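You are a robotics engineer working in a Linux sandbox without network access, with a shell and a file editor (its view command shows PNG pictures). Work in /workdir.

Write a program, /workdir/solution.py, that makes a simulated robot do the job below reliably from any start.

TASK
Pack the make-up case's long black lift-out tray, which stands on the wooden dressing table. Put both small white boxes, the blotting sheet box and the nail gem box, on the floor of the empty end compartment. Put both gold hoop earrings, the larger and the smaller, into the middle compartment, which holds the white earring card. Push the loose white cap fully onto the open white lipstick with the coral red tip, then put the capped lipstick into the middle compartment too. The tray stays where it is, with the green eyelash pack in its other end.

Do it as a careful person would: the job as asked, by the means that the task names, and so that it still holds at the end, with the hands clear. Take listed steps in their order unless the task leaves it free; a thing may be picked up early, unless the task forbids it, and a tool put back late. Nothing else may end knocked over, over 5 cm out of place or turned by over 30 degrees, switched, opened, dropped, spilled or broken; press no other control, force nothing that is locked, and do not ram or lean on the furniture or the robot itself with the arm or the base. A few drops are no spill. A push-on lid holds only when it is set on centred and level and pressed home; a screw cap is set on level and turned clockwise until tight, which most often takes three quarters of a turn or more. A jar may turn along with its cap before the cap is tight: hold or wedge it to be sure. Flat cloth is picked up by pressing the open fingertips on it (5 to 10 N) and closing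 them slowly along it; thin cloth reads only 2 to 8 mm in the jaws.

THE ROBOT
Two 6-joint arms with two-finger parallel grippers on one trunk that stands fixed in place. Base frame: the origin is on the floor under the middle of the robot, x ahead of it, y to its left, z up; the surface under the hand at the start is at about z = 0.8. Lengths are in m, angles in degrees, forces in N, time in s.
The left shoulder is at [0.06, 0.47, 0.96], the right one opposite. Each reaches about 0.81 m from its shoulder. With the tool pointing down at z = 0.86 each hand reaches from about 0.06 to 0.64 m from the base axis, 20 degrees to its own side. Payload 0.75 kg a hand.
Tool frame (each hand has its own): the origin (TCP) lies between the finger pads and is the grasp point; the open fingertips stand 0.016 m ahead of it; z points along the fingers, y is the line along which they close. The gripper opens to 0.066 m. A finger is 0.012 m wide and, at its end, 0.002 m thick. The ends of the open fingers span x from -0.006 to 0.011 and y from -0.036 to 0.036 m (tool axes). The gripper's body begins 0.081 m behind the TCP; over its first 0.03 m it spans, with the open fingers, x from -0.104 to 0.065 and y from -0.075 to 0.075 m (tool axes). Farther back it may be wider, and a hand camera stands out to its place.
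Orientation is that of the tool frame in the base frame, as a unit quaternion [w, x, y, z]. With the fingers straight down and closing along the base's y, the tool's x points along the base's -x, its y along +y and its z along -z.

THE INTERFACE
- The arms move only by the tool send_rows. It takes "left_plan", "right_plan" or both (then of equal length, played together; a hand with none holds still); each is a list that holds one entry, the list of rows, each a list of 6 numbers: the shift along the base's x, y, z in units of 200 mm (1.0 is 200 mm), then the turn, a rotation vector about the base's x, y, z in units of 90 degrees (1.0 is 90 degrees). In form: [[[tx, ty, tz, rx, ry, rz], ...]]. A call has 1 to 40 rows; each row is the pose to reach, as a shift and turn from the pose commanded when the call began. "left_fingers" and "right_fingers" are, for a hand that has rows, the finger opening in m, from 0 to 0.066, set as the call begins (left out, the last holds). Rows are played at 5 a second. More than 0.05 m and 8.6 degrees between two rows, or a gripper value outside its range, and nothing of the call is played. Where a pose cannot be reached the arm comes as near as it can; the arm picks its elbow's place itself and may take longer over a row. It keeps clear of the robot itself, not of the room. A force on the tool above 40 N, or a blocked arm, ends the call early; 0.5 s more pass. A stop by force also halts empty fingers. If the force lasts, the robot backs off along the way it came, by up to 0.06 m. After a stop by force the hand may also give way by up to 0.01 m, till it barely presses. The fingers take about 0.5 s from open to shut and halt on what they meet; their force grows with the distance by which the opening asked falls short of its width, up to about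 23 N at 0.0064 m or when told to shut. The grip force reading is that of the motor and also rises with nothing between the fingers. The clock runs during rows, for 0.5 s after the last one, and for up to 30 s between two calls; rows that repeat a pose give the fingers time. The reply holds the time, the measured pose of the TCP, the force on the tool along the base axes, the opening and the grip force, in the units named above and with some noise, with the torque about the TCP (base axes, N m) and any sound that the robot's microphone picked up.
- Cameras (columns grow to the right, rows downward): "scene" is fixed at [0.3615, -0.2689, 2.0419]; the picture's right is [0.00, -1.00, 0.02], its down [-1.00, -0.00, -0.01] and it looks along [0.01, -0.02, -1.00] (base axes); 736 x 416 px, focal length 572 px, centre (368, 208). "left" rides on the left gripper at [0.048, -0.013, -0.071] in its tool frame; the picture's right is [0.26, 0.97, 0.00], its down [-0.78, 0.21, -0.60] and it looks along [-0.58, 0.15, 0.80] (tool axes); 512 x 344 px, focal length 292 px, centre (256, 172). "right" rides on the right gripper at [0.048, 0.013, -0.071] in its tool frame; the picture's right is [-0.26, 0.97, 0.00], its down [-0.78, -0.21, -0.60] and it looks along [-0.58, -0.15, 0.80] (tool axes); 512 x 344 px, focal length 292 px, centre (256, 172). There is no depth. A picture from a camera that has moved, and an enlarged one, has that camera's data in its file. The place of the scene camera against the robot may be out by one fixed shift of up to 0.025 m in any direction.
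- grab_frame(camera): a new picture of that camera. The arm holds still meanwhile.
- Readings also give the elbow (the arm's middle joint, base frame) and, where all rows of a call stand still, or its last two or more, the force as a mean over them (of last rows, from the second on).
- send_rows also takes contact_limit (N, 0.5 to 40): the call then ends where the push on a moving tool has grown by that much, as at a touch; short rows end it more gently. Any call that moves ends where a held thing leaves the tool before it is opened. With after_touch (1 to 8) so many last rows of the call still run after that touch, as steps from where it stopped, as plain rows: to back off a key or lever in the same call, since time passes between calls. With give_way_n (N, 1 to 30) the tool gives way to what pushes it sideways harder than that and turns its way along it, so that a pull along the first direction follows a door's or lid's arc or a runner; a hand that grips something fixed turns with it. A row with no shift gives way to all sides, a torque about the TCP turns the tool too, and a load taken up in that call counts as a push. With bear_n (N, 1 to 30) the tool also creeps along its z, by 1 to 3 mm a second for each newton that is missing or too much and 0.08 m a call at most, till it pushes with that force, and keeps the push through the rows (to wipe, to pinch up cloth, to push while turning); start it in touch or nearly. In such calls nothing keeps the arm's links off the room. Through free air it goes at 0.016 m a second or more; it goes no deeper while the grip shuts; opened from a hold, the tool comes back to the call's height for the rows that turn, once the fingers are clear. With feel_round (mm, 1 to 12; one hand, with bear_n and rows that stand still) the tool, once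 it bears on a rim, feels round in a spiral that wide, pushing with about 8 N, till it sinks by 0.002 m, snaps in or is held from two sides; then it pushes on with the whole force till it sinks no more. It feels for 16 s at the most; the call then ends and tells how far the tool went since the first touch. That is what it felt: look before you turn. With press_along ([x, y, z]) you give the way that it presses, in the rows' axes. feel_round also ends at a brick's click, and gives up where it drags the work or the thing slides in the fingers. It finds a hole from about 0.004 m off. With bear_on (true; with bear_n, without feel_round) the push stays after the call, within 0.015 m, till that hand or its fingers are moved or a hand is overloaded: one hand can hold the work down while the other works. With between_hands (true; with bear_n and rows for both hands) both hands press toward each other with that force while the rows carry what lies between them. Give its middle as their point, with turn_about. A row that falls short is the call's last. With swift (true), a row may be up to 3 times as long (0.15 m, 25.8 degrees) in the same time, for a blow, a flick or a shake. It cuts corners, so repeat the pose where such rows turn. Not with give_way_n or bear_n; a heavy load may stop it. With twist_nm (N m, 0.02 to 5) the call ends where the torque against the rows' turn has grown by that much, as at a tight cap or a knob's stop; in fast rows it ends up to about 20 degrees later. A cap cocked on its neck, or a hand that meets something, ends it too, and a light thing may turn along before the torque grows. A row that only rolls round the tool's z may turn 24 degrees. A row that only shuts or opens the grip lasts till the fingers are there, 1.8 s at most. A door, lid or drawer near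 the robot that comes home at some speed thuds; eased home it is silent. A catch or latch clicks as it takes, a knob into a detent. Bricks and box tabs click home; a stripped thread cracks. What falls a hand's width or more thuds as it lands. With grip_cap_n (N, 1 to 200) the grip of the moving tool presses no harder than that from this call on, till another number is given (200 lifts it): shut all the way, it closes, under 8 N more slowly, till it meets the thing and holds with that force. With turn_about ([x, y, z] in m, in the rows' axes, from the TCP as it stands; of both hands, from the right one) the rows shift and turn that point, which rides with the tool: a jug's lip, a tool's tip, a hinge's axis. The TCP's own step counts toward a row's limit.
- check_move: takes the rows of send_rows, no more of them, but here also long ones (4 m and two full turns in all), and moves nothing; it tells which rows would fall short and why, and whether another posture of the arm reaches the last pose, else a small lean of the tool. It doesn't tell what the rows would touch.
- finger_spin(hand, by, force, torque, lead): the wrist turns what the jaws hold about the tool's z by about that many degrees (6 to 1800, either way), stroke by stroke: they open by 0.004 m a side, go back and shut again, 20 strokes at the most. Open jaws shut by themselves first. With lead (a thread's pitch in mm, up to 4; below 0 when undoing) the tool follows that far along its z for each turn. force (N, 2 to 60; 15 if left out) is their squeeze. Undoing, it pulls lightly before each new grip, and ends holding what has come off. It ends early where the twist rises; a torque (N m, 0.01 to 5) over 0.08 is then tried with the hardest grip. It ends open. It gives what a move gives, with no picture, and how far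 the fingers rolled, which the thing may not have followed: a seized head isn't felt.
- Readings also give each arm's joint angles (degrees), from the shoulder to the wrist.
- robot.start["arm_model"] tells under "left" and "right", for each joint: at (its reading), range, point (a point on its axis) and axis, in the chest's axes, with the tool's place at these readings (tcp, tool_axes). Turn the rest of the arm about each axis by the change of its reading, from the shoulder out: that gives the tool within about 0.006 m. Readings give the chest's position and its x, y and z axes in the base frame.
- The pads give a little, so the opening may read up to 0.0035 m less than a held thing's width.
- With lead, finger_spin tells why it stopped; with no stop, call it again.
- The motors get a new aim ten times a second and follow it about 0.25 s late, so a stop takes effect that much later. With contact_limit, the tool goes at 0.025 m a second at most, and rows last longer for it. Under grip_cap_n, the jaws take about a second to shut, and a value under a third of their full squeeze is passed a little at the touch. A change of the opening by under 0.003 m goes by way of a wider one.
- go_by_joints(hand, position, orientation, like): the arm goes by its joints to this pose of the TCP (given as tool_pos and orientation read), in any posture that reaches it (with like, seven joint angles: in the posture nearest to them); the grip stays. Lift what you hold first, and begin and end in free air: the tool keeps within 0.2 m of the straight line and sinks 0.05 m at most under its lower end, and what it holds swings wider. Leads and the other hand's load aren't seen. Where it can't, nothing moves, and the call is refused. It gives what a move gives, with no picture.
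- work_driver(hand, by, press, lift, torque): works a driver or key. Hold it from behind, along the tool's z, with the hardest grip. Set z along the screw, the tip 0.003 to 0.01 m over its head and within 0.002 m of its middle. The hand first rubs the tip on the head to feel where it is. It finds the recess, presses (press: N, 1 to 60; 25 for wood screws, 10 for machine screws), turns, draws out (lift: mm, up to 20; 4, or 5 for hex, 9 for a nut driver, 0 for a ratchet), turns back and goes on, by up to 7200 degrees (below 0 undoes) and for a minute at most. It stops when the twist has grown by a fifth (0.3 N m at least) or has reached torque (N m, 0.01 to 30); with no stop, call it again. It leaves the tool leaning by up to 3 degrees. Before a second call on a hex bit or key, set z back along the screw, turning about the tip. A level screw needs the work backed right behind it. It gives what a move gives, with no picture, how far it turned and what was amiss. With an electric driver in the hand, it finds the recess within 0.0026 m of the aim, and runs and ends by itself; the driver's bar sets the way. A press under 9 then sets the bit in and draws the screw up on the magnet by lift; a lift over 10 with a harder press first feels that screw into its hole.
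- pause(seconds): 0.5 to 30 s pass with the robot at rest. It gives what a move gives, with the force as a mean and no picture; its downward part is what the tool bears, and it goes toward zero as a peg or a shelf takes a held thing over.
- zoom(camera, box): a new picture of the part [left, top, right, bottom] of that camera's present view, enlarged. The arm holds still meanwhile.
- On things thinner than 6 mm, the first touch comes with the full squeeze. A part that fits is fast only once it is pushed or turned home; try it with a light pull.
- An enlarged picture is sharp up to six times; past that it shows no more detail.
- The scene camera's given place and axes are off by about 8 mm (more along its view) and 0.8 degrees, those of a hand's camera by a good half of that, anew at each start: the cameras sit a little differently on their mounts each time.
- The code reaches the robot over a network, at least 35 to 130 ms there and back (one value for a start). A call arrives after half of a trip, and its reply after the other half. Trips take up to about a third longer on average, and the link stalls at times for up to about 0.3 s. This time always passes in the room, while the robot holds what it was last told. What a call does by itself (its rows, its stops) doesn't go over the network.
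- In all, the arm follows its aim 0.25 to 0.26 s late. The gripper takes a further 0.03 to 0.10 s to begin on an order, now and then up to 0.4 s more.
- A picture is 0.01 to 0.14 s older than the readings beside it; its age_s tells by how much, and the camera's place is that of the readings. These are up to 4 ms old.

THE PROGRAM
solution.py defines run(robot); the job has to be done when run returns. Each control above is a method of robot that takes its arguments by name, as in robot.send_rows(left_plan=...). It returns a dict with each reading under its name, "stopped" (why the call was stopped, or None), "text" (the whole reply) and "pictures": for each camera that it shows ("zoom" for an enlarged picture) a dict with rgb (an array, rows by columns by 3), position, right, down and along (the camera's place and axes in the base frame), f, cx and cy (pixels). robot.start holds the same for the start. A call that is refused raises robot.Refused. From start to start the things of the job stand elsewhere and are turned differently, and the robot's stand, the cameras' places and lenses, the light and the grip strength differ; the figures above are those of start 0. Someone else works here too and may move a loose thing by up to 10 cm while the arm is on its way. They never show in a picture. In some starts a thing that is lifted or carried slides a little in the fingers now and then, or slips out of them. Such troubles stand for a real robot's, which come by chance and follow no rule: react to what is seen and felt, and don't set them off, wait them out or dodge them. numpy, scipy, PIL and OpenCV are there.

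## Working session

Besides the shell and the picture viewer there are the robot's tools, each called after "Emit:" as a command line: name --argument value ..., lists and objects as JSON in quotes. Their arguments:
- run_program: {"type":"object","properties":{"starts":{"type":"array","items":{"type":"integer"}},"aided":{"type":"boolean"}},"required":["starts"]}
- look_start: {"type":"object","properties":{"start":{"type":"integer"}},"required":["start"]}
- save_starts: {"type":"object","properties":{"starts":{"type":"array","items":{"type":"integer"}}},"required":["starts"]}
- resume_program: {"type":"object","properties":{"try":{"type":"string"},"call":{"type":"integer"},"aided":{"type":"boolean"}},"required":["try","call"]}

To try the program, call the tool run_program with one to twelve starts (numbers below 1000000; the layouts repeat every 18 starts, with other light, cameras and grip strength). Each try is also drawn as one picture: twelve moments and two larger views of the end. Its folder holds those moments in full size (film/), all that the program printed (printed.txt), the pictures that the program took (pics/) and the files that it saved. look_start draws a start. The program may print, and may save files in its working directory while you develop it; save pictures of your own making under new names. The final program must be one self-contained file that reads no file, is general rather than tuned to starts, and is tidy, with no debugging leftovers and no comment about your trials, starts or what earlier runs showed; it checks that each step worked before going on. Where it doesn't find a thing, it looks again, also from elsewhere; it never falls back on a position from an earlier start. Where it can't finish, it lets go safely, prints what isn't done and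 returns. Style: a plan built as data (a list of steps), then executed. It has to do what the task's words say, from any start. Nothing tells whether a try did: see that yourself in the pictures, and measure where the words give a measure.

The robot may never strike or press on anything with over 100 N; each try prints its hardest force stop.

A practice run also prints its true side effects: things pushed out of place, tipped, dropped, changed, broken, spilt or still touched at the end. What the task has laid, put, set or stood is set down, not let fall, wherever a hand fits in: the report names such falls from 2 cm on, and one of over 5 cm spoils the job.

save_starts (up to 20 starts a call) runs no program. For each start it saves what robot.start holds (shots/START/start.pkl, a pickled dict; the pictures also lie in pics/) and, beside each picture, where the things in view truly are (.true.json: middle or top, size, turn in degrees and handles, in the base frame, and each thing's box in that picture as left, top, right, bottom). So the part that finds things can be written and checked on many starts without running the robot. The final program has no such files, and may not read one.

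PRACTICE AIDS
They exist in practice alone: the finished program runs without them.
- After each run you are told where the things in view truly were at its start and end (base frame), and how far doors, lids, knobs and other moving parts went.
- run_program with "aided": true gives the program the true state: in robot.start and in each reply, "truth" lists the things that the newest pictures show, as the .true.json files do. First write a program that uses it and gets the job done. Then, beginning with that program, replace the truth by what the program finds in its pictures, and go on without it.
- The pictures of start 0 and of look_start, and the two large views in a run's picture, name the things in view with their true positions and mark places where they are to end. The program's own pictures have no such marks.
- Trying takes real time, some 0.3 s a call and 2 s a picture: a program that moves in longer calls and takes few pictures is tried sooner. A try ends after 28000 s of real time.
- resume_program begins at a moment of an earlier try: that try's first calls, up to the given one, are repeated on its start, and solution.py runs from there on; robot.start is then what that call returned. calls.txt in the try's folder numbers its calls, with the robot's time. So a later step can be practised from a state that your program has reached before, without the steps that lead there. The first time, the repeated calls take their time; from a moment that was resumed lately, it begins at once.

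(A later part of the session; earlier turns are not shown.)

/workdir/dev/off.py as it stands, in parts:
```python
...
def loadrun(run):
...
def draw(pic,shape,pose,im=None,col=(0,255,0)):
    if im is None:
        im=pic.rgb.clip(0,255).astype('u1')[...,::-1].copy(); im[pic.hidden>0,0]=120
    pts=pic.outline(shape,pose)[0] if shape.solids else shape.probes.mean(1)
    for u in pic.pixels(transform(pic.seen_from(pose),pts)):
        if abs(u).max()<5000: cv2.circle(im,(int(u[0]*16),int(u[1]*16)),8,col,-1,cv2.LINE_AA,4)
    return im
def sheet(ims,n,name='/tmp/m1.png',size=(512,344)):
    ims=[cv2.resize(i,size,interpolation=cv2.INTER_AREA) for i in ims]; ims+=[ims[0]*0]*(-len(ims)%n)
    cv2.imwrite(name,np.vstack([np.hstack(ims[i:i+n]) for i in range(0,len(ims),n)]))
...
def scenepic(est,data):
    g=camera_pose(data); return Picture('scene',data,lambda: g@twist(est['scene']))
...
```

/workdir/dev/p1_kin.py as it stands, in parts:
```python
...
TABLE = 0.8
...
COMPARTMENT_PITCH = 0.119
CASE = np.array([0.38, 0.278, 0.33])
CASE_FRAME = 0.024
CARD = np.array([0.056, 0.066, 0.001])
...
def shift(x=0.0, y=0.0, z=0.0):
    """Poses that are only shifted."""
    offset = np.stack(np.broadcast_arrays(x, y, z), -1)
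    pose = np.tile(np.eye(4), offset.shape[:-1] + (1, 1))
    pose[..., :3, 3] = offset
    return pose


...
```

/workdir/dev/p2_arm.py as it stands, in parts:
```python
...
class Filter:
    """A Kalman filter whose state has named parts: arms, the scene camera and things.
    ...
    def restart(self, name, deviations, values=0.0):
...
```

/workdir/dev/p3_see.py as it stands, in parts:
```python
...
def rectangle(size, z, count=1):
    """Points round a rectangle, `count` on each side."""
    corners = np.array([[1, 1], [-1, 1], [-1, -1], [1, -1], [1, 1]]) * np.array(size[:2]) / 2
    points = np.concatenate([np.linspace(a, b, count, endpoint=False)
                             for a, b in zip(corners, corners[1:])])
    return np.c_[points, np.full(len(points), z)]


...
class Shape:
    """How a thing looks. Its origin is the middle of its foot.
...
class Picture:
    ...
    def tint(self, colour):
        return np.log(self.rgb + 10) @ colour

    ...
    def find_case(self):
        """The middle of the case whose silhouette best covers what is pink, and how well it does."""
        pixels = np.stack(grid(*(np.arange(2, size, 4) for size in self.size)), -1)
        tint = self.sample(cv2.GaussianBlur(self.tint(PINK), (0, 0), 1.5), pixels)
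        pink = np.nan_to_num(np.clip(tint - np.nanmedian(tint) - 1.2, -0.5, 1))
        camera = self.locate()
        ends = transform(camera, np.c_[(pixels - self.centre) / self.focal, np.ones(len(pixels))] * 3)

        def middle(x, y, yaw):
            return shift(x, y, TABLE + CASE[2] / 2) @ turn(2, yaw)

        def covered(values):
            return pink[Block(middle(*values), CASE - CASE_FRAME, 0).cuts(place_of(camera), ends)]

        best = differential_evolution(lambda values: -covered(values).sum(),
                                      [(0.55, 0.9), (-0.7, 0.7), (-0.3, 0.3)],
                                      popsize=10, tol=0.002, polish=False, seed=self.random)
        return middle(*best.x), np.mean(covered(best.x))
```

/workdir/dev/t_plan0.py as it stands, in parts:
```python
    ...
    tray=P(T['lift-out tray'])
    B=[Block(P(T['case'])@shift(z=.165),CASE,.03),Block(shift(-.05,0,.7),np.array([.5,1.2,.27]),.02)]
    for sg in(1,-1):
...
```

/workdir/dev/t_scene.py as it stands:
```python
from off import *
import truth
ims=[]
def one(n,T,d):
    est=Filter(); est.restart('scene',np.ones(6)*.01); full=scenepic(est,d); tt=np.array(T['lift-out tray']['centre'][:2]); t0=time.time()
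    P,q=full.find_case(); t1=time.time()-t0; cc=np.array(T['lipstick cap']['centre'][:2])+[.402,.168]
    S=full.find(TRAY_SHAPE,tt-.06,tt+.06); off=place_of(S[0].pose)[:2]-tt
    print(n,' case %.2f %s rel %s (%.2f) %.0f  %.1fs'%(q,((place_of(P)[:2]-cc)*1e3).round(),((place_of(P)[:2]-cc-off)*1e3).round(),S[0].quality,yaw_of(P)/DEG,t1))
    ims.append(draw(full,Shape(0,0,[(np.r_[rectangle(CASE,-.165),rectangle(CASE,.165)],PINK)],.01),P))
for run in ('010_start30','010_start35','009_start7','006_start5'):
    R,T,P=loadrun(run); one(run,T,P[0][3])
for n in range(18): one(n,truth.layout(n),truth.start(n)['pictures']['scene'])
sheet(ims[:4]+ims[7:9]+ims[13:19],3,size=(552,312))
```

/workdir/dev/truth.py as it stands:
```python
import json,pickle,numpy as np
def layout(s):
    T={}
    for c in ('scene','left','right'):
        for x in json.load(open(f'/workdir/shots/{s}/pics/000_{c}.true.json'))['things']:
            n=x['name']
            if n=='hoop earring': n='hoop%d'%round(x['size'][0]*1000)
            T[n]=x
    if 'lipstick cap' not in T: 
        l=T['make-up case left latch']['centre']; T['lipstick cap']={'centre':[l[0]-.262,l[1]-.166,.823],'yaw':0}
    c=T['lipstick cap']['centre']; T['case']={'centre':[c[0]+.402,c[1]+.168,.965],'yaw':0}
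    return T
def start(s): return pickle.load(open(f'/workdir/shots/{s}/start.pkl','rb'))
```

View /tmp/m1.png

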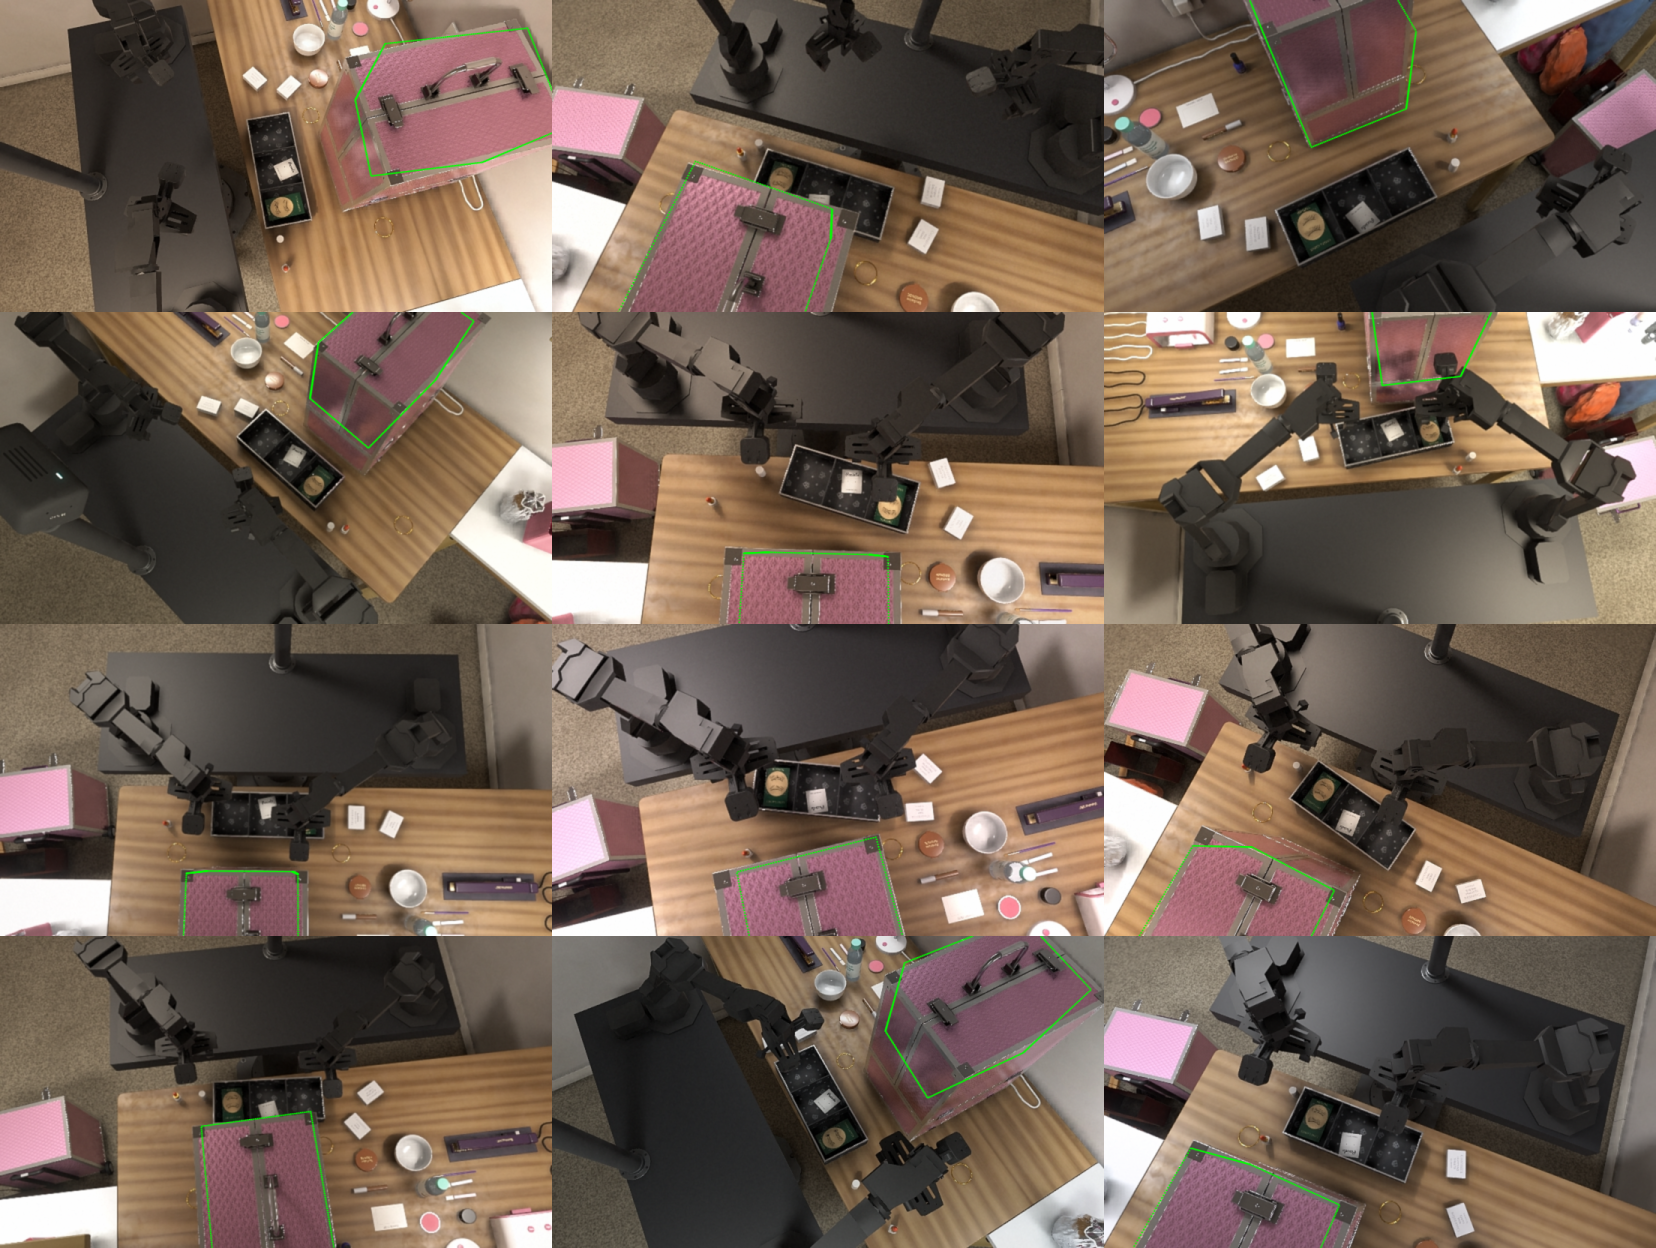

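```bash
cd /workdir/dev; cat > v.py <<'E'
from off import *
import truth
for n in (2,15,17):
    T=truth.layout(n); print(n,T['lipstick cap']['centre'])
    for k,t in T.items():
        if 'case' in k: print('   ',k,{a:b for a,b in t.items() if a not in('name',)})
def one(n,T,d,H):
    est=Filter(); est.restart('scene',np.ones(6)*.01); full=scenepic(est,d); cc=np.array(T['lipstick cap']['centre'][:2])+[.402,.168]
    im=None
    for h,col in((0,(0,255,0)),(.33,(0,255,255)),(.40,(255,255,0))): im=draw(full,Shape(0,0,[(rectangle(CASE,h),PINK)],.01),shift(*cc,TABLE),im,col)
    t=cv2.GaussianBlur(full.tint(PINK),(0,0),1.5); t=((t-np.median(t))*50+100).clip(0,255).astype('u1')
    return [im,cv2.applyColorMap(t,cv2.COLORMAP_JET)]
ims=[]
for run in ('010_start30','009_start7','006_start5'):
    R,T,P=loadrun(run); ims+=one(run,T,P[0][3],0)
ims+=one(0,truth.layout(0),truth.start(0)['pictures']['scene'],0)
sheet(ims,2,size=(736,416))
E
python v.py
```

```text
2 [0.27, -0.2, 0.823]
    make-up case left latch {'centre': [0.532, -0.034, 1.267], 'handles': [[0.532, -0.06, 1.269]], 'moves': 'turns', 'axis': [-1.0, 0.0, 0.0], 'pivot': [0.532, -0.008, 1.266], 'now': -0.0, 'shut_open': [0.0, 120.0]}
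    make-up case plain lid {'centre': [0.672, -0.129, 1.139], 'handles': [[0.672, -0.033, 1.255]], 'moves': 'turns', 'axis': [1.0, 0.0, 0.0], 'pivot': [0.672, -0.169, 0.958], 'now': -0.0, 'shut_open': [0.0, 92.0], 'box': [243, 234, 456, 344]}
    make-up case handle lid {'centre': [0.672, 0.068, 1.14], 'handles': [[0.767, -0.027, 1.255]], 'moves': 'turns', 'axis': [-1.0, 0.0, 0.0], 'pivot': [0.672, 0.109, 0.958], 'now': -0.0, 'shut_open': [0.0, 92.0]}
    make-up case {'centre': [0.672, -0.032, 0.965], 'size': [0.38, 0.278, 0.33], 'yaw': 0.0, 'tilt': 0, 'foot_top_z': [0.8, 1.13], 'box': [248, 101, 512, 255]}
    case {'centre': [0.672, -0.032, 0.965], 'yaw': 0}
15 [0.27, -0.30000000000000004, 0.823]
    make-up case left latch {'centre': [0.532, -0.134, 1.267], 'handles': [[0.532, -0.16, 1.269]], 'moves': 'turns', 'axis': [-1.0, 0.0, 0.0], 'pivot': [0.532, -0.108, 1.266], 'now': -0.0, 'shut_open': [0.0, 120.0]}
    make-up case upper plain-side tray {'centre': [0.672, -0.193, 1.045], 'handles': [[0.672, -0.252, 1.068]], 'moves': 'slides', 'axis': [0.0, -1.0, 0.0], 'now': 0.0, 'shut_open': [0.0, 0.115]}
    make-up case plain lid {'centre': [0.672, -0.229, 1.139], 'handles': [[0.672, -0.133, 1.255]], 'moves': 'turns', 'axis': [1.0, 0.0, 0.0], 'pivot': [0.672, -0.269, 0.958], 'now': -0.0, 'shut_open': [0.0, 92.0], 'box': [221, 190, 501, 344]}
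    make-up case handle lid {'centre': [0.672, -0.032, 1.14], 'handles': [[0.767, -0.127, 1.255]], 'moves': 'turns', 'axis': [-1.0, 0.0, 0.0], 'pivot': [0.672, 0.009, 0.958], 'now': -0.0, 'shut_open': [0.0, 92.0], 'box': [403, 169, 512, 344]}
    make-up case {'centre': [0.672, -0.132, 0.965], 'size': [0.38, 0.278, 0.33], 'yaw': 0.0, 'tilt': 0, 'foot_top_z': [0.8, 1.13], 'box': [230, 101, 504, 342]}
    case {'centre': [0.672, -0.13200000000000003, 0.965], 'yaw': 0}
17 [0.27, -0.35, 0.823]
    make-up case left latch {'centre': [0.532, -0.184, 1.267], 'handles': [[0.532, -0.21, 1.269]], 'moves': 'turns', 'axis': [-1.0, 0.0, 0.0], 'pivot': [0.532, -0.158, 1.266], 'now': -0.0, 'shut_open': [0.0, 120.0]}
    make-up case plain lid {'centre': [0.672, -0.279, 1.139], 'handles': [[0.672, -0.183, 1.255]], 'moves': 'turns', 'axis': [1.0, 0.0, 0.0], 'pivot': [0.672, -0.319, 0.958], 'now': -0.0, 'shut_open': [0.0, 92.0], 'box': [372, 171, 512, 344]}
    case {'centre': [0.672, -0.18199999999999997, 0.965], 'yaw': 0}
```

View /tmp/m1.png

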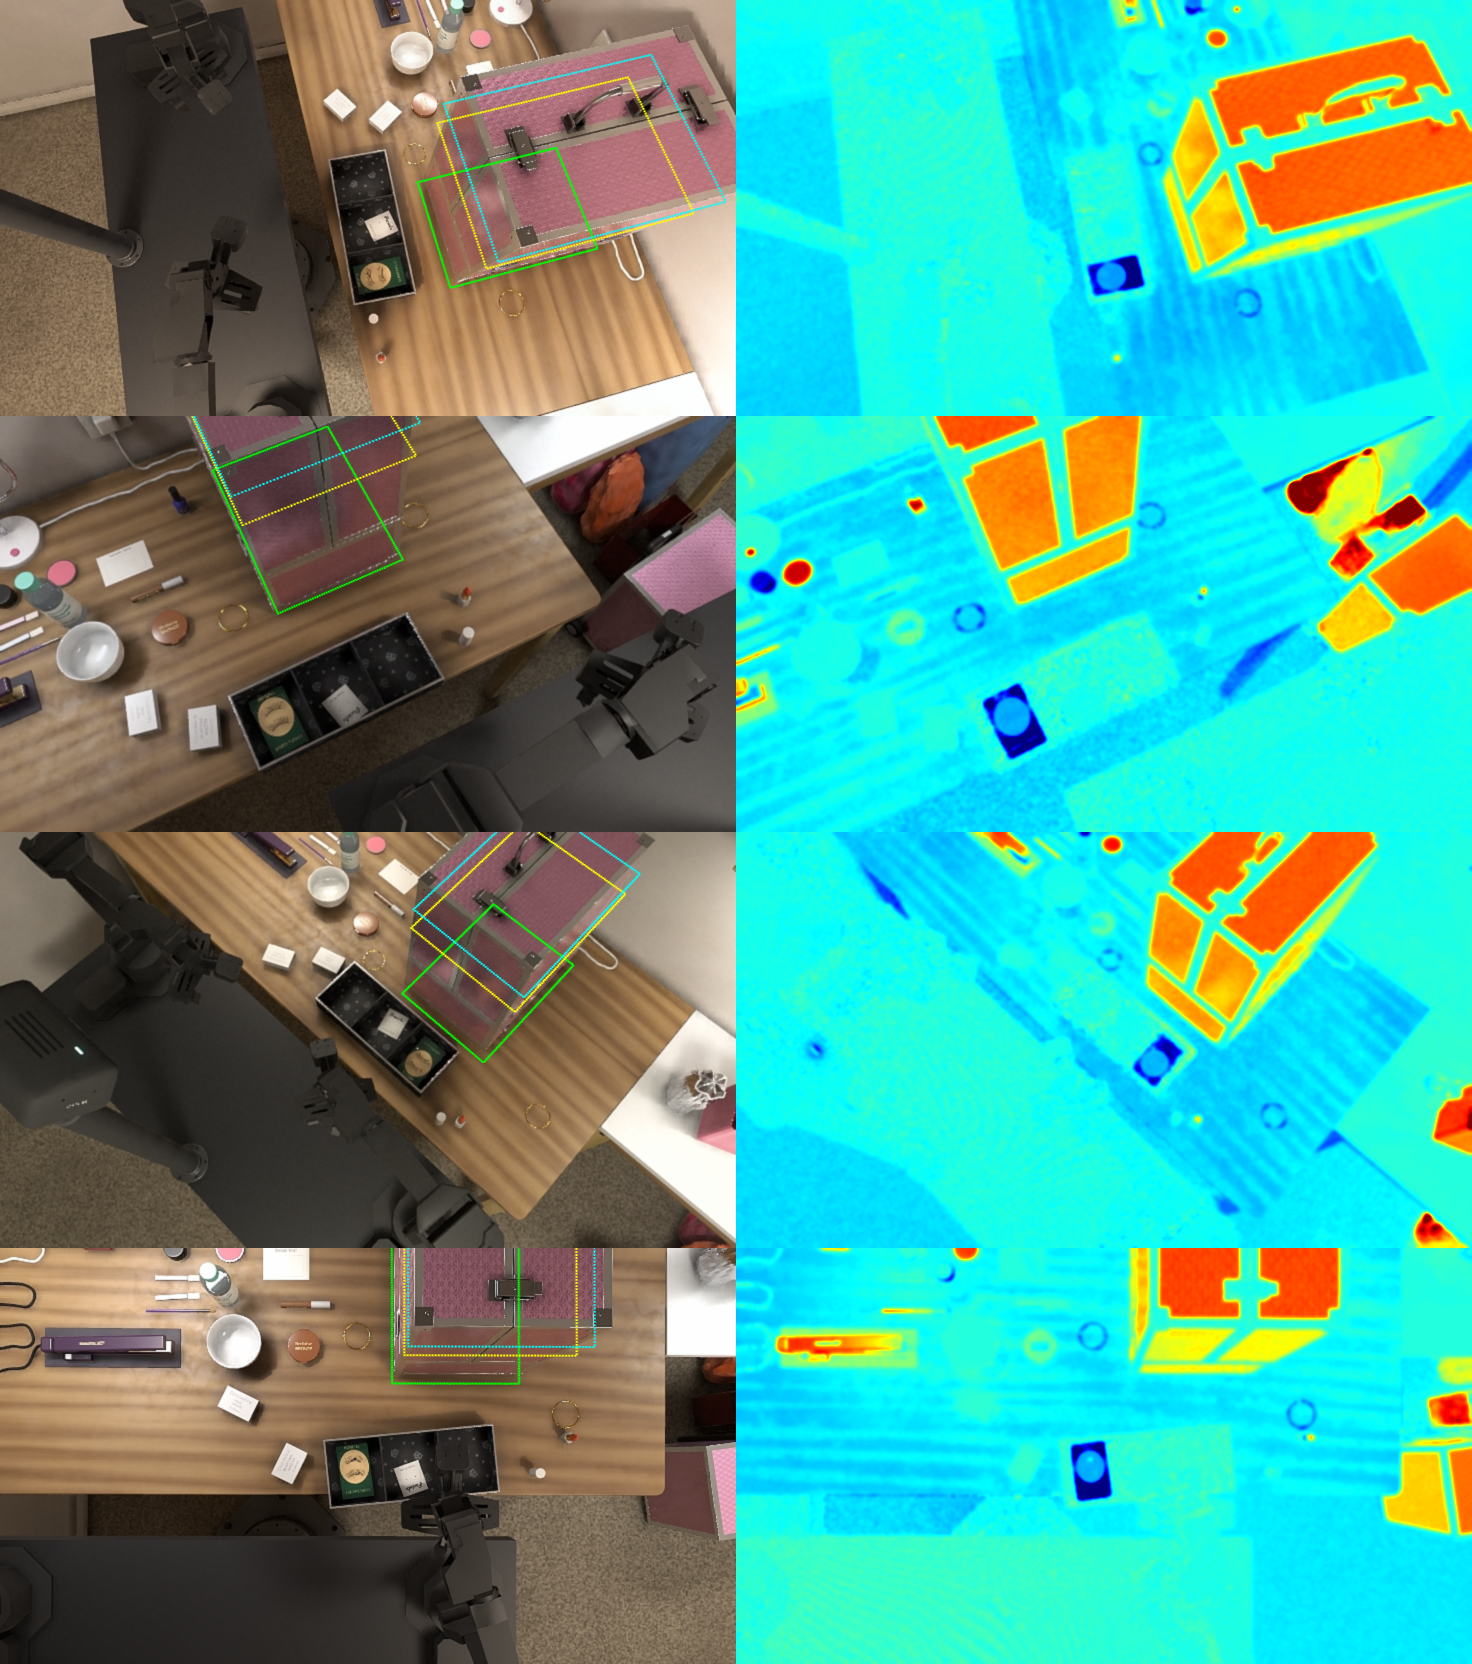

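```bash
cd /workdir/dev; sed -i 's/CASE = np.array(\[0.38, 0.278, 0.33\])/CASE = np.array([0.38, 0.278, 0.455])/; s/CASE_FRAME = 0.024/CASE_FRAME = 0.022/' p1_kin.py; sed -i 's/np.clip(tint - np.nanmedian(tint) - 1.2, -0.5, 1)/np.clip(2 * (tint - np.nanmedian(tint) - 0.6), -1, 1)/' p3_see.py; sed -i 's/-.165/-.2275/; s/CASE,.165/CASE,.2275/' t_scene.py; python t_scene.py; cd ..; sed -i 's/shift(z=.165)/shift(z=.2275)/' dev/t_plan0.py; python dev/t_plan0.py | tail -18
```

```text
010_start30  case 0.59 [18. 16.] rel [ 3. 13.] (1.00) -1  1.6s
010_start35  case 0.73 [  0. -24.] rel [ -5. -79.] (0.42) 0  1.4s
009_start7  case 0.63 [-1.  1.] rel [ 1. -6.] (0.95) -3  2.4s
006_start5  case 0.61 [20. 18.] rel [1. 6.] (1.00) -3  1.3s
0  case 0.52 [11. -2.] rel [-7. -1.] (0.92) 2  2.0s
1  case 0.57 [24. 19.] rel [-4. 21.] (0.41) -5  1.4s
2  case 0.65 [20. 22.] rel [17.  8.] (0.68) -2  1.6s
3  case 0.69 [15. 17.] rel [ 3. -4.] (0.95) -1  2.1s
4  case 0.44 [37.  8.] rel [ 6. -0.] (0.84) 6  2.2s
5  case 0.58 [24. 19.] rel [5. 7.] (1.00) -2  1.7s
6  case 0.63 [  1. -21.] rel [-7.  2.] (0.76) 1  1.7s
7  case 0.50 [11. -3.] rel [13. -9.] (0.66) -1  1.9s
8  case 0.61 [-3. 10.] rel [18. -8.] (0.92) 1  1.4s
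9  case 0.73 [23. 10.] rel [16. -1.] (0.72) -1  2.0s
10  case 0.70 [-11.  -2.] rel [-14. -60.] (0.55) -0  2.9s
11  case 0.55 [ 20. -14.] rel [12.  3.] (0.92) 1  2.9s
12  case 0.73 [ 18. -13.] rel [-7. -1.] (0.77) -1  1.9s
13  case 0.57 [-17. -12.] rel [2. 6.] (0.95) -4  2.2s
14  case 0.63 [ 46. -20.] rel [ 21. -15.] (0.90) -4  2.4s
15  case 0.73 [ 17. -22.] rel [-12.   3.] (0.88) -2  2.0s
16  case 0.59 [ -3. -14.] rel [-7. -0.] (0.69) 4  2.0s
17  case 0.71 [-13.  -8.] rel [ -0. -10.] (0.91) 1  2.1s
0 r 0.1+1.4 l0 | r 0.9+2.6 l-10 | r 0.4+0.0 l5 | r 0.0+0.0 l0 | r 0.0+0.0 l0 | r 0.0+0.0 l0 3.4s
1 l 0.0+1.4 l0 | l 0.1+1.4 l0 | l 0.0+0.0 l0 | r 0.0+0.0 l0 | r 0.0+0.0 l0 | r 0.0+0.0 l0 5.2s
2 l 0.1+1.4 l0 | l 0.1+1.4 l0 | l 0.3+0.2 l-10 | r 0.0+0.0 l0 | r 0.2+0.5 l-10 | r 0.6+0.2 l-10 5.0s
3 l 0.0+1.4 l0 | l 0.0+1.4 l0 | l 0.0+0.0 l0 | r 0.4+0.6 l15 | r 0.0+0.0 l0 | r 0.7+0.6 l20 4.2s
4 l 1.2+1.8 l-5 | l 0.0+1.4 l0 | l 1.0+1.0 l25 | r 0.0+0.0 l0 | r 0.0+0.0 l0 | r 0.0+0.0 l0 4.3s
5 l 0.0+1.4 l0 | l 0.0+1.4 l0 | l 0.6+0.4 l15 | r 0.0+0.0 l0 | r 0.0+0.0 l0 | r 0.0+0.0 l0 3.8s
6 l 3.3+inf l35 | l 2.3+inf l35 | l 0.2+0.0 l5 | r 0.0+0.0 l0 | r 0.0+0.3 l-5 | r 0.3+0.0 l-5 4.7s
7 l 0.0+1.4 l0 | l 0.0+1.4 l0 | l 0.0+0.0 l0 | l 1.2+0.6 l-20 | l 0.0+0.0 l0 | l 0.0+0.0 l0 3.2s
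8 l 0.1+1.4 l0 | l 0.0+1.4 l0 | l 1.2+1.3 l25 | r 0.0+0.0 l0 | r 0.0+0.0 l0 | r 0.0+0.0 l0 3.6s
9 l 2.3+inf l35 | l inf+inf l35 | l 0.0+0.0 l0 | r 0.0+0.0 l0 | r 0.0+0.0 l0 | r 0.0+0.0 l0 5.9s
10 l 0.1+1.4 l0 | l 0.1+1.4 l0 | l 0.2+0.2 l10 | r 0.0+0.0 l0 | r 0.6+1.7 l-20 | r 1.7+0.6 l-20 5.5s
11 l 0.0+1.4 l0 | l 0.0+1.4 l0 | l 0.6+0.7 l20 | r 0.0+0.0 l0 | r 0.0+0.0 l0 | r 0.0+0.0 l0 4.9s
12 l 0.0+1.4 l0 | l 0.1+1.4 l0 | l 0.6+0.7 l-15 | r 0.5+0.0 l0 | r 0.0+0.0 l0 | r 0.0+0.0 l0 5.5s
13 l 0.0+1.4 l0 | l 0.0+1.4 l0 | l 0.5+0.4 l15 | r 0.0+0.0 l0 | r 0.0+0.0 l0 | r 0.0+0.0 l0 5.8s
14 l 0.0+1.4 l0 | l 0.0+1.4 l0 | l 0.2+0.1 l5 | r 0.0+0.0 l0 | r 0.1+0.5 l-5 | r 0.4+0.2 l-10 5.5s
15 l 0.2+1.4 l0 | l 0.0+1.4 l0 | l 1.2+0.6 l-20 | r 0.0+0.0 l0 | r 0.0+0.0 l0 | r 0.0+0.0 l0 6.3s
16 l inf+inf l35 | l 3.5+inf l35 | l 0.0+0.0 l0 | r 0.0+0.0 l0 | r 0.2+0.3 l-10 | r 0.3+0.2 l-10 7.1s
17 l 0.0+1.6 l0 | l 0.0+1.6 l0 | l 1.3+2.6 l-25 | r 0.0+0.0 l0 | r 0.0+0.0 l0 | r 0.0+0.0 l0 4.1s
```

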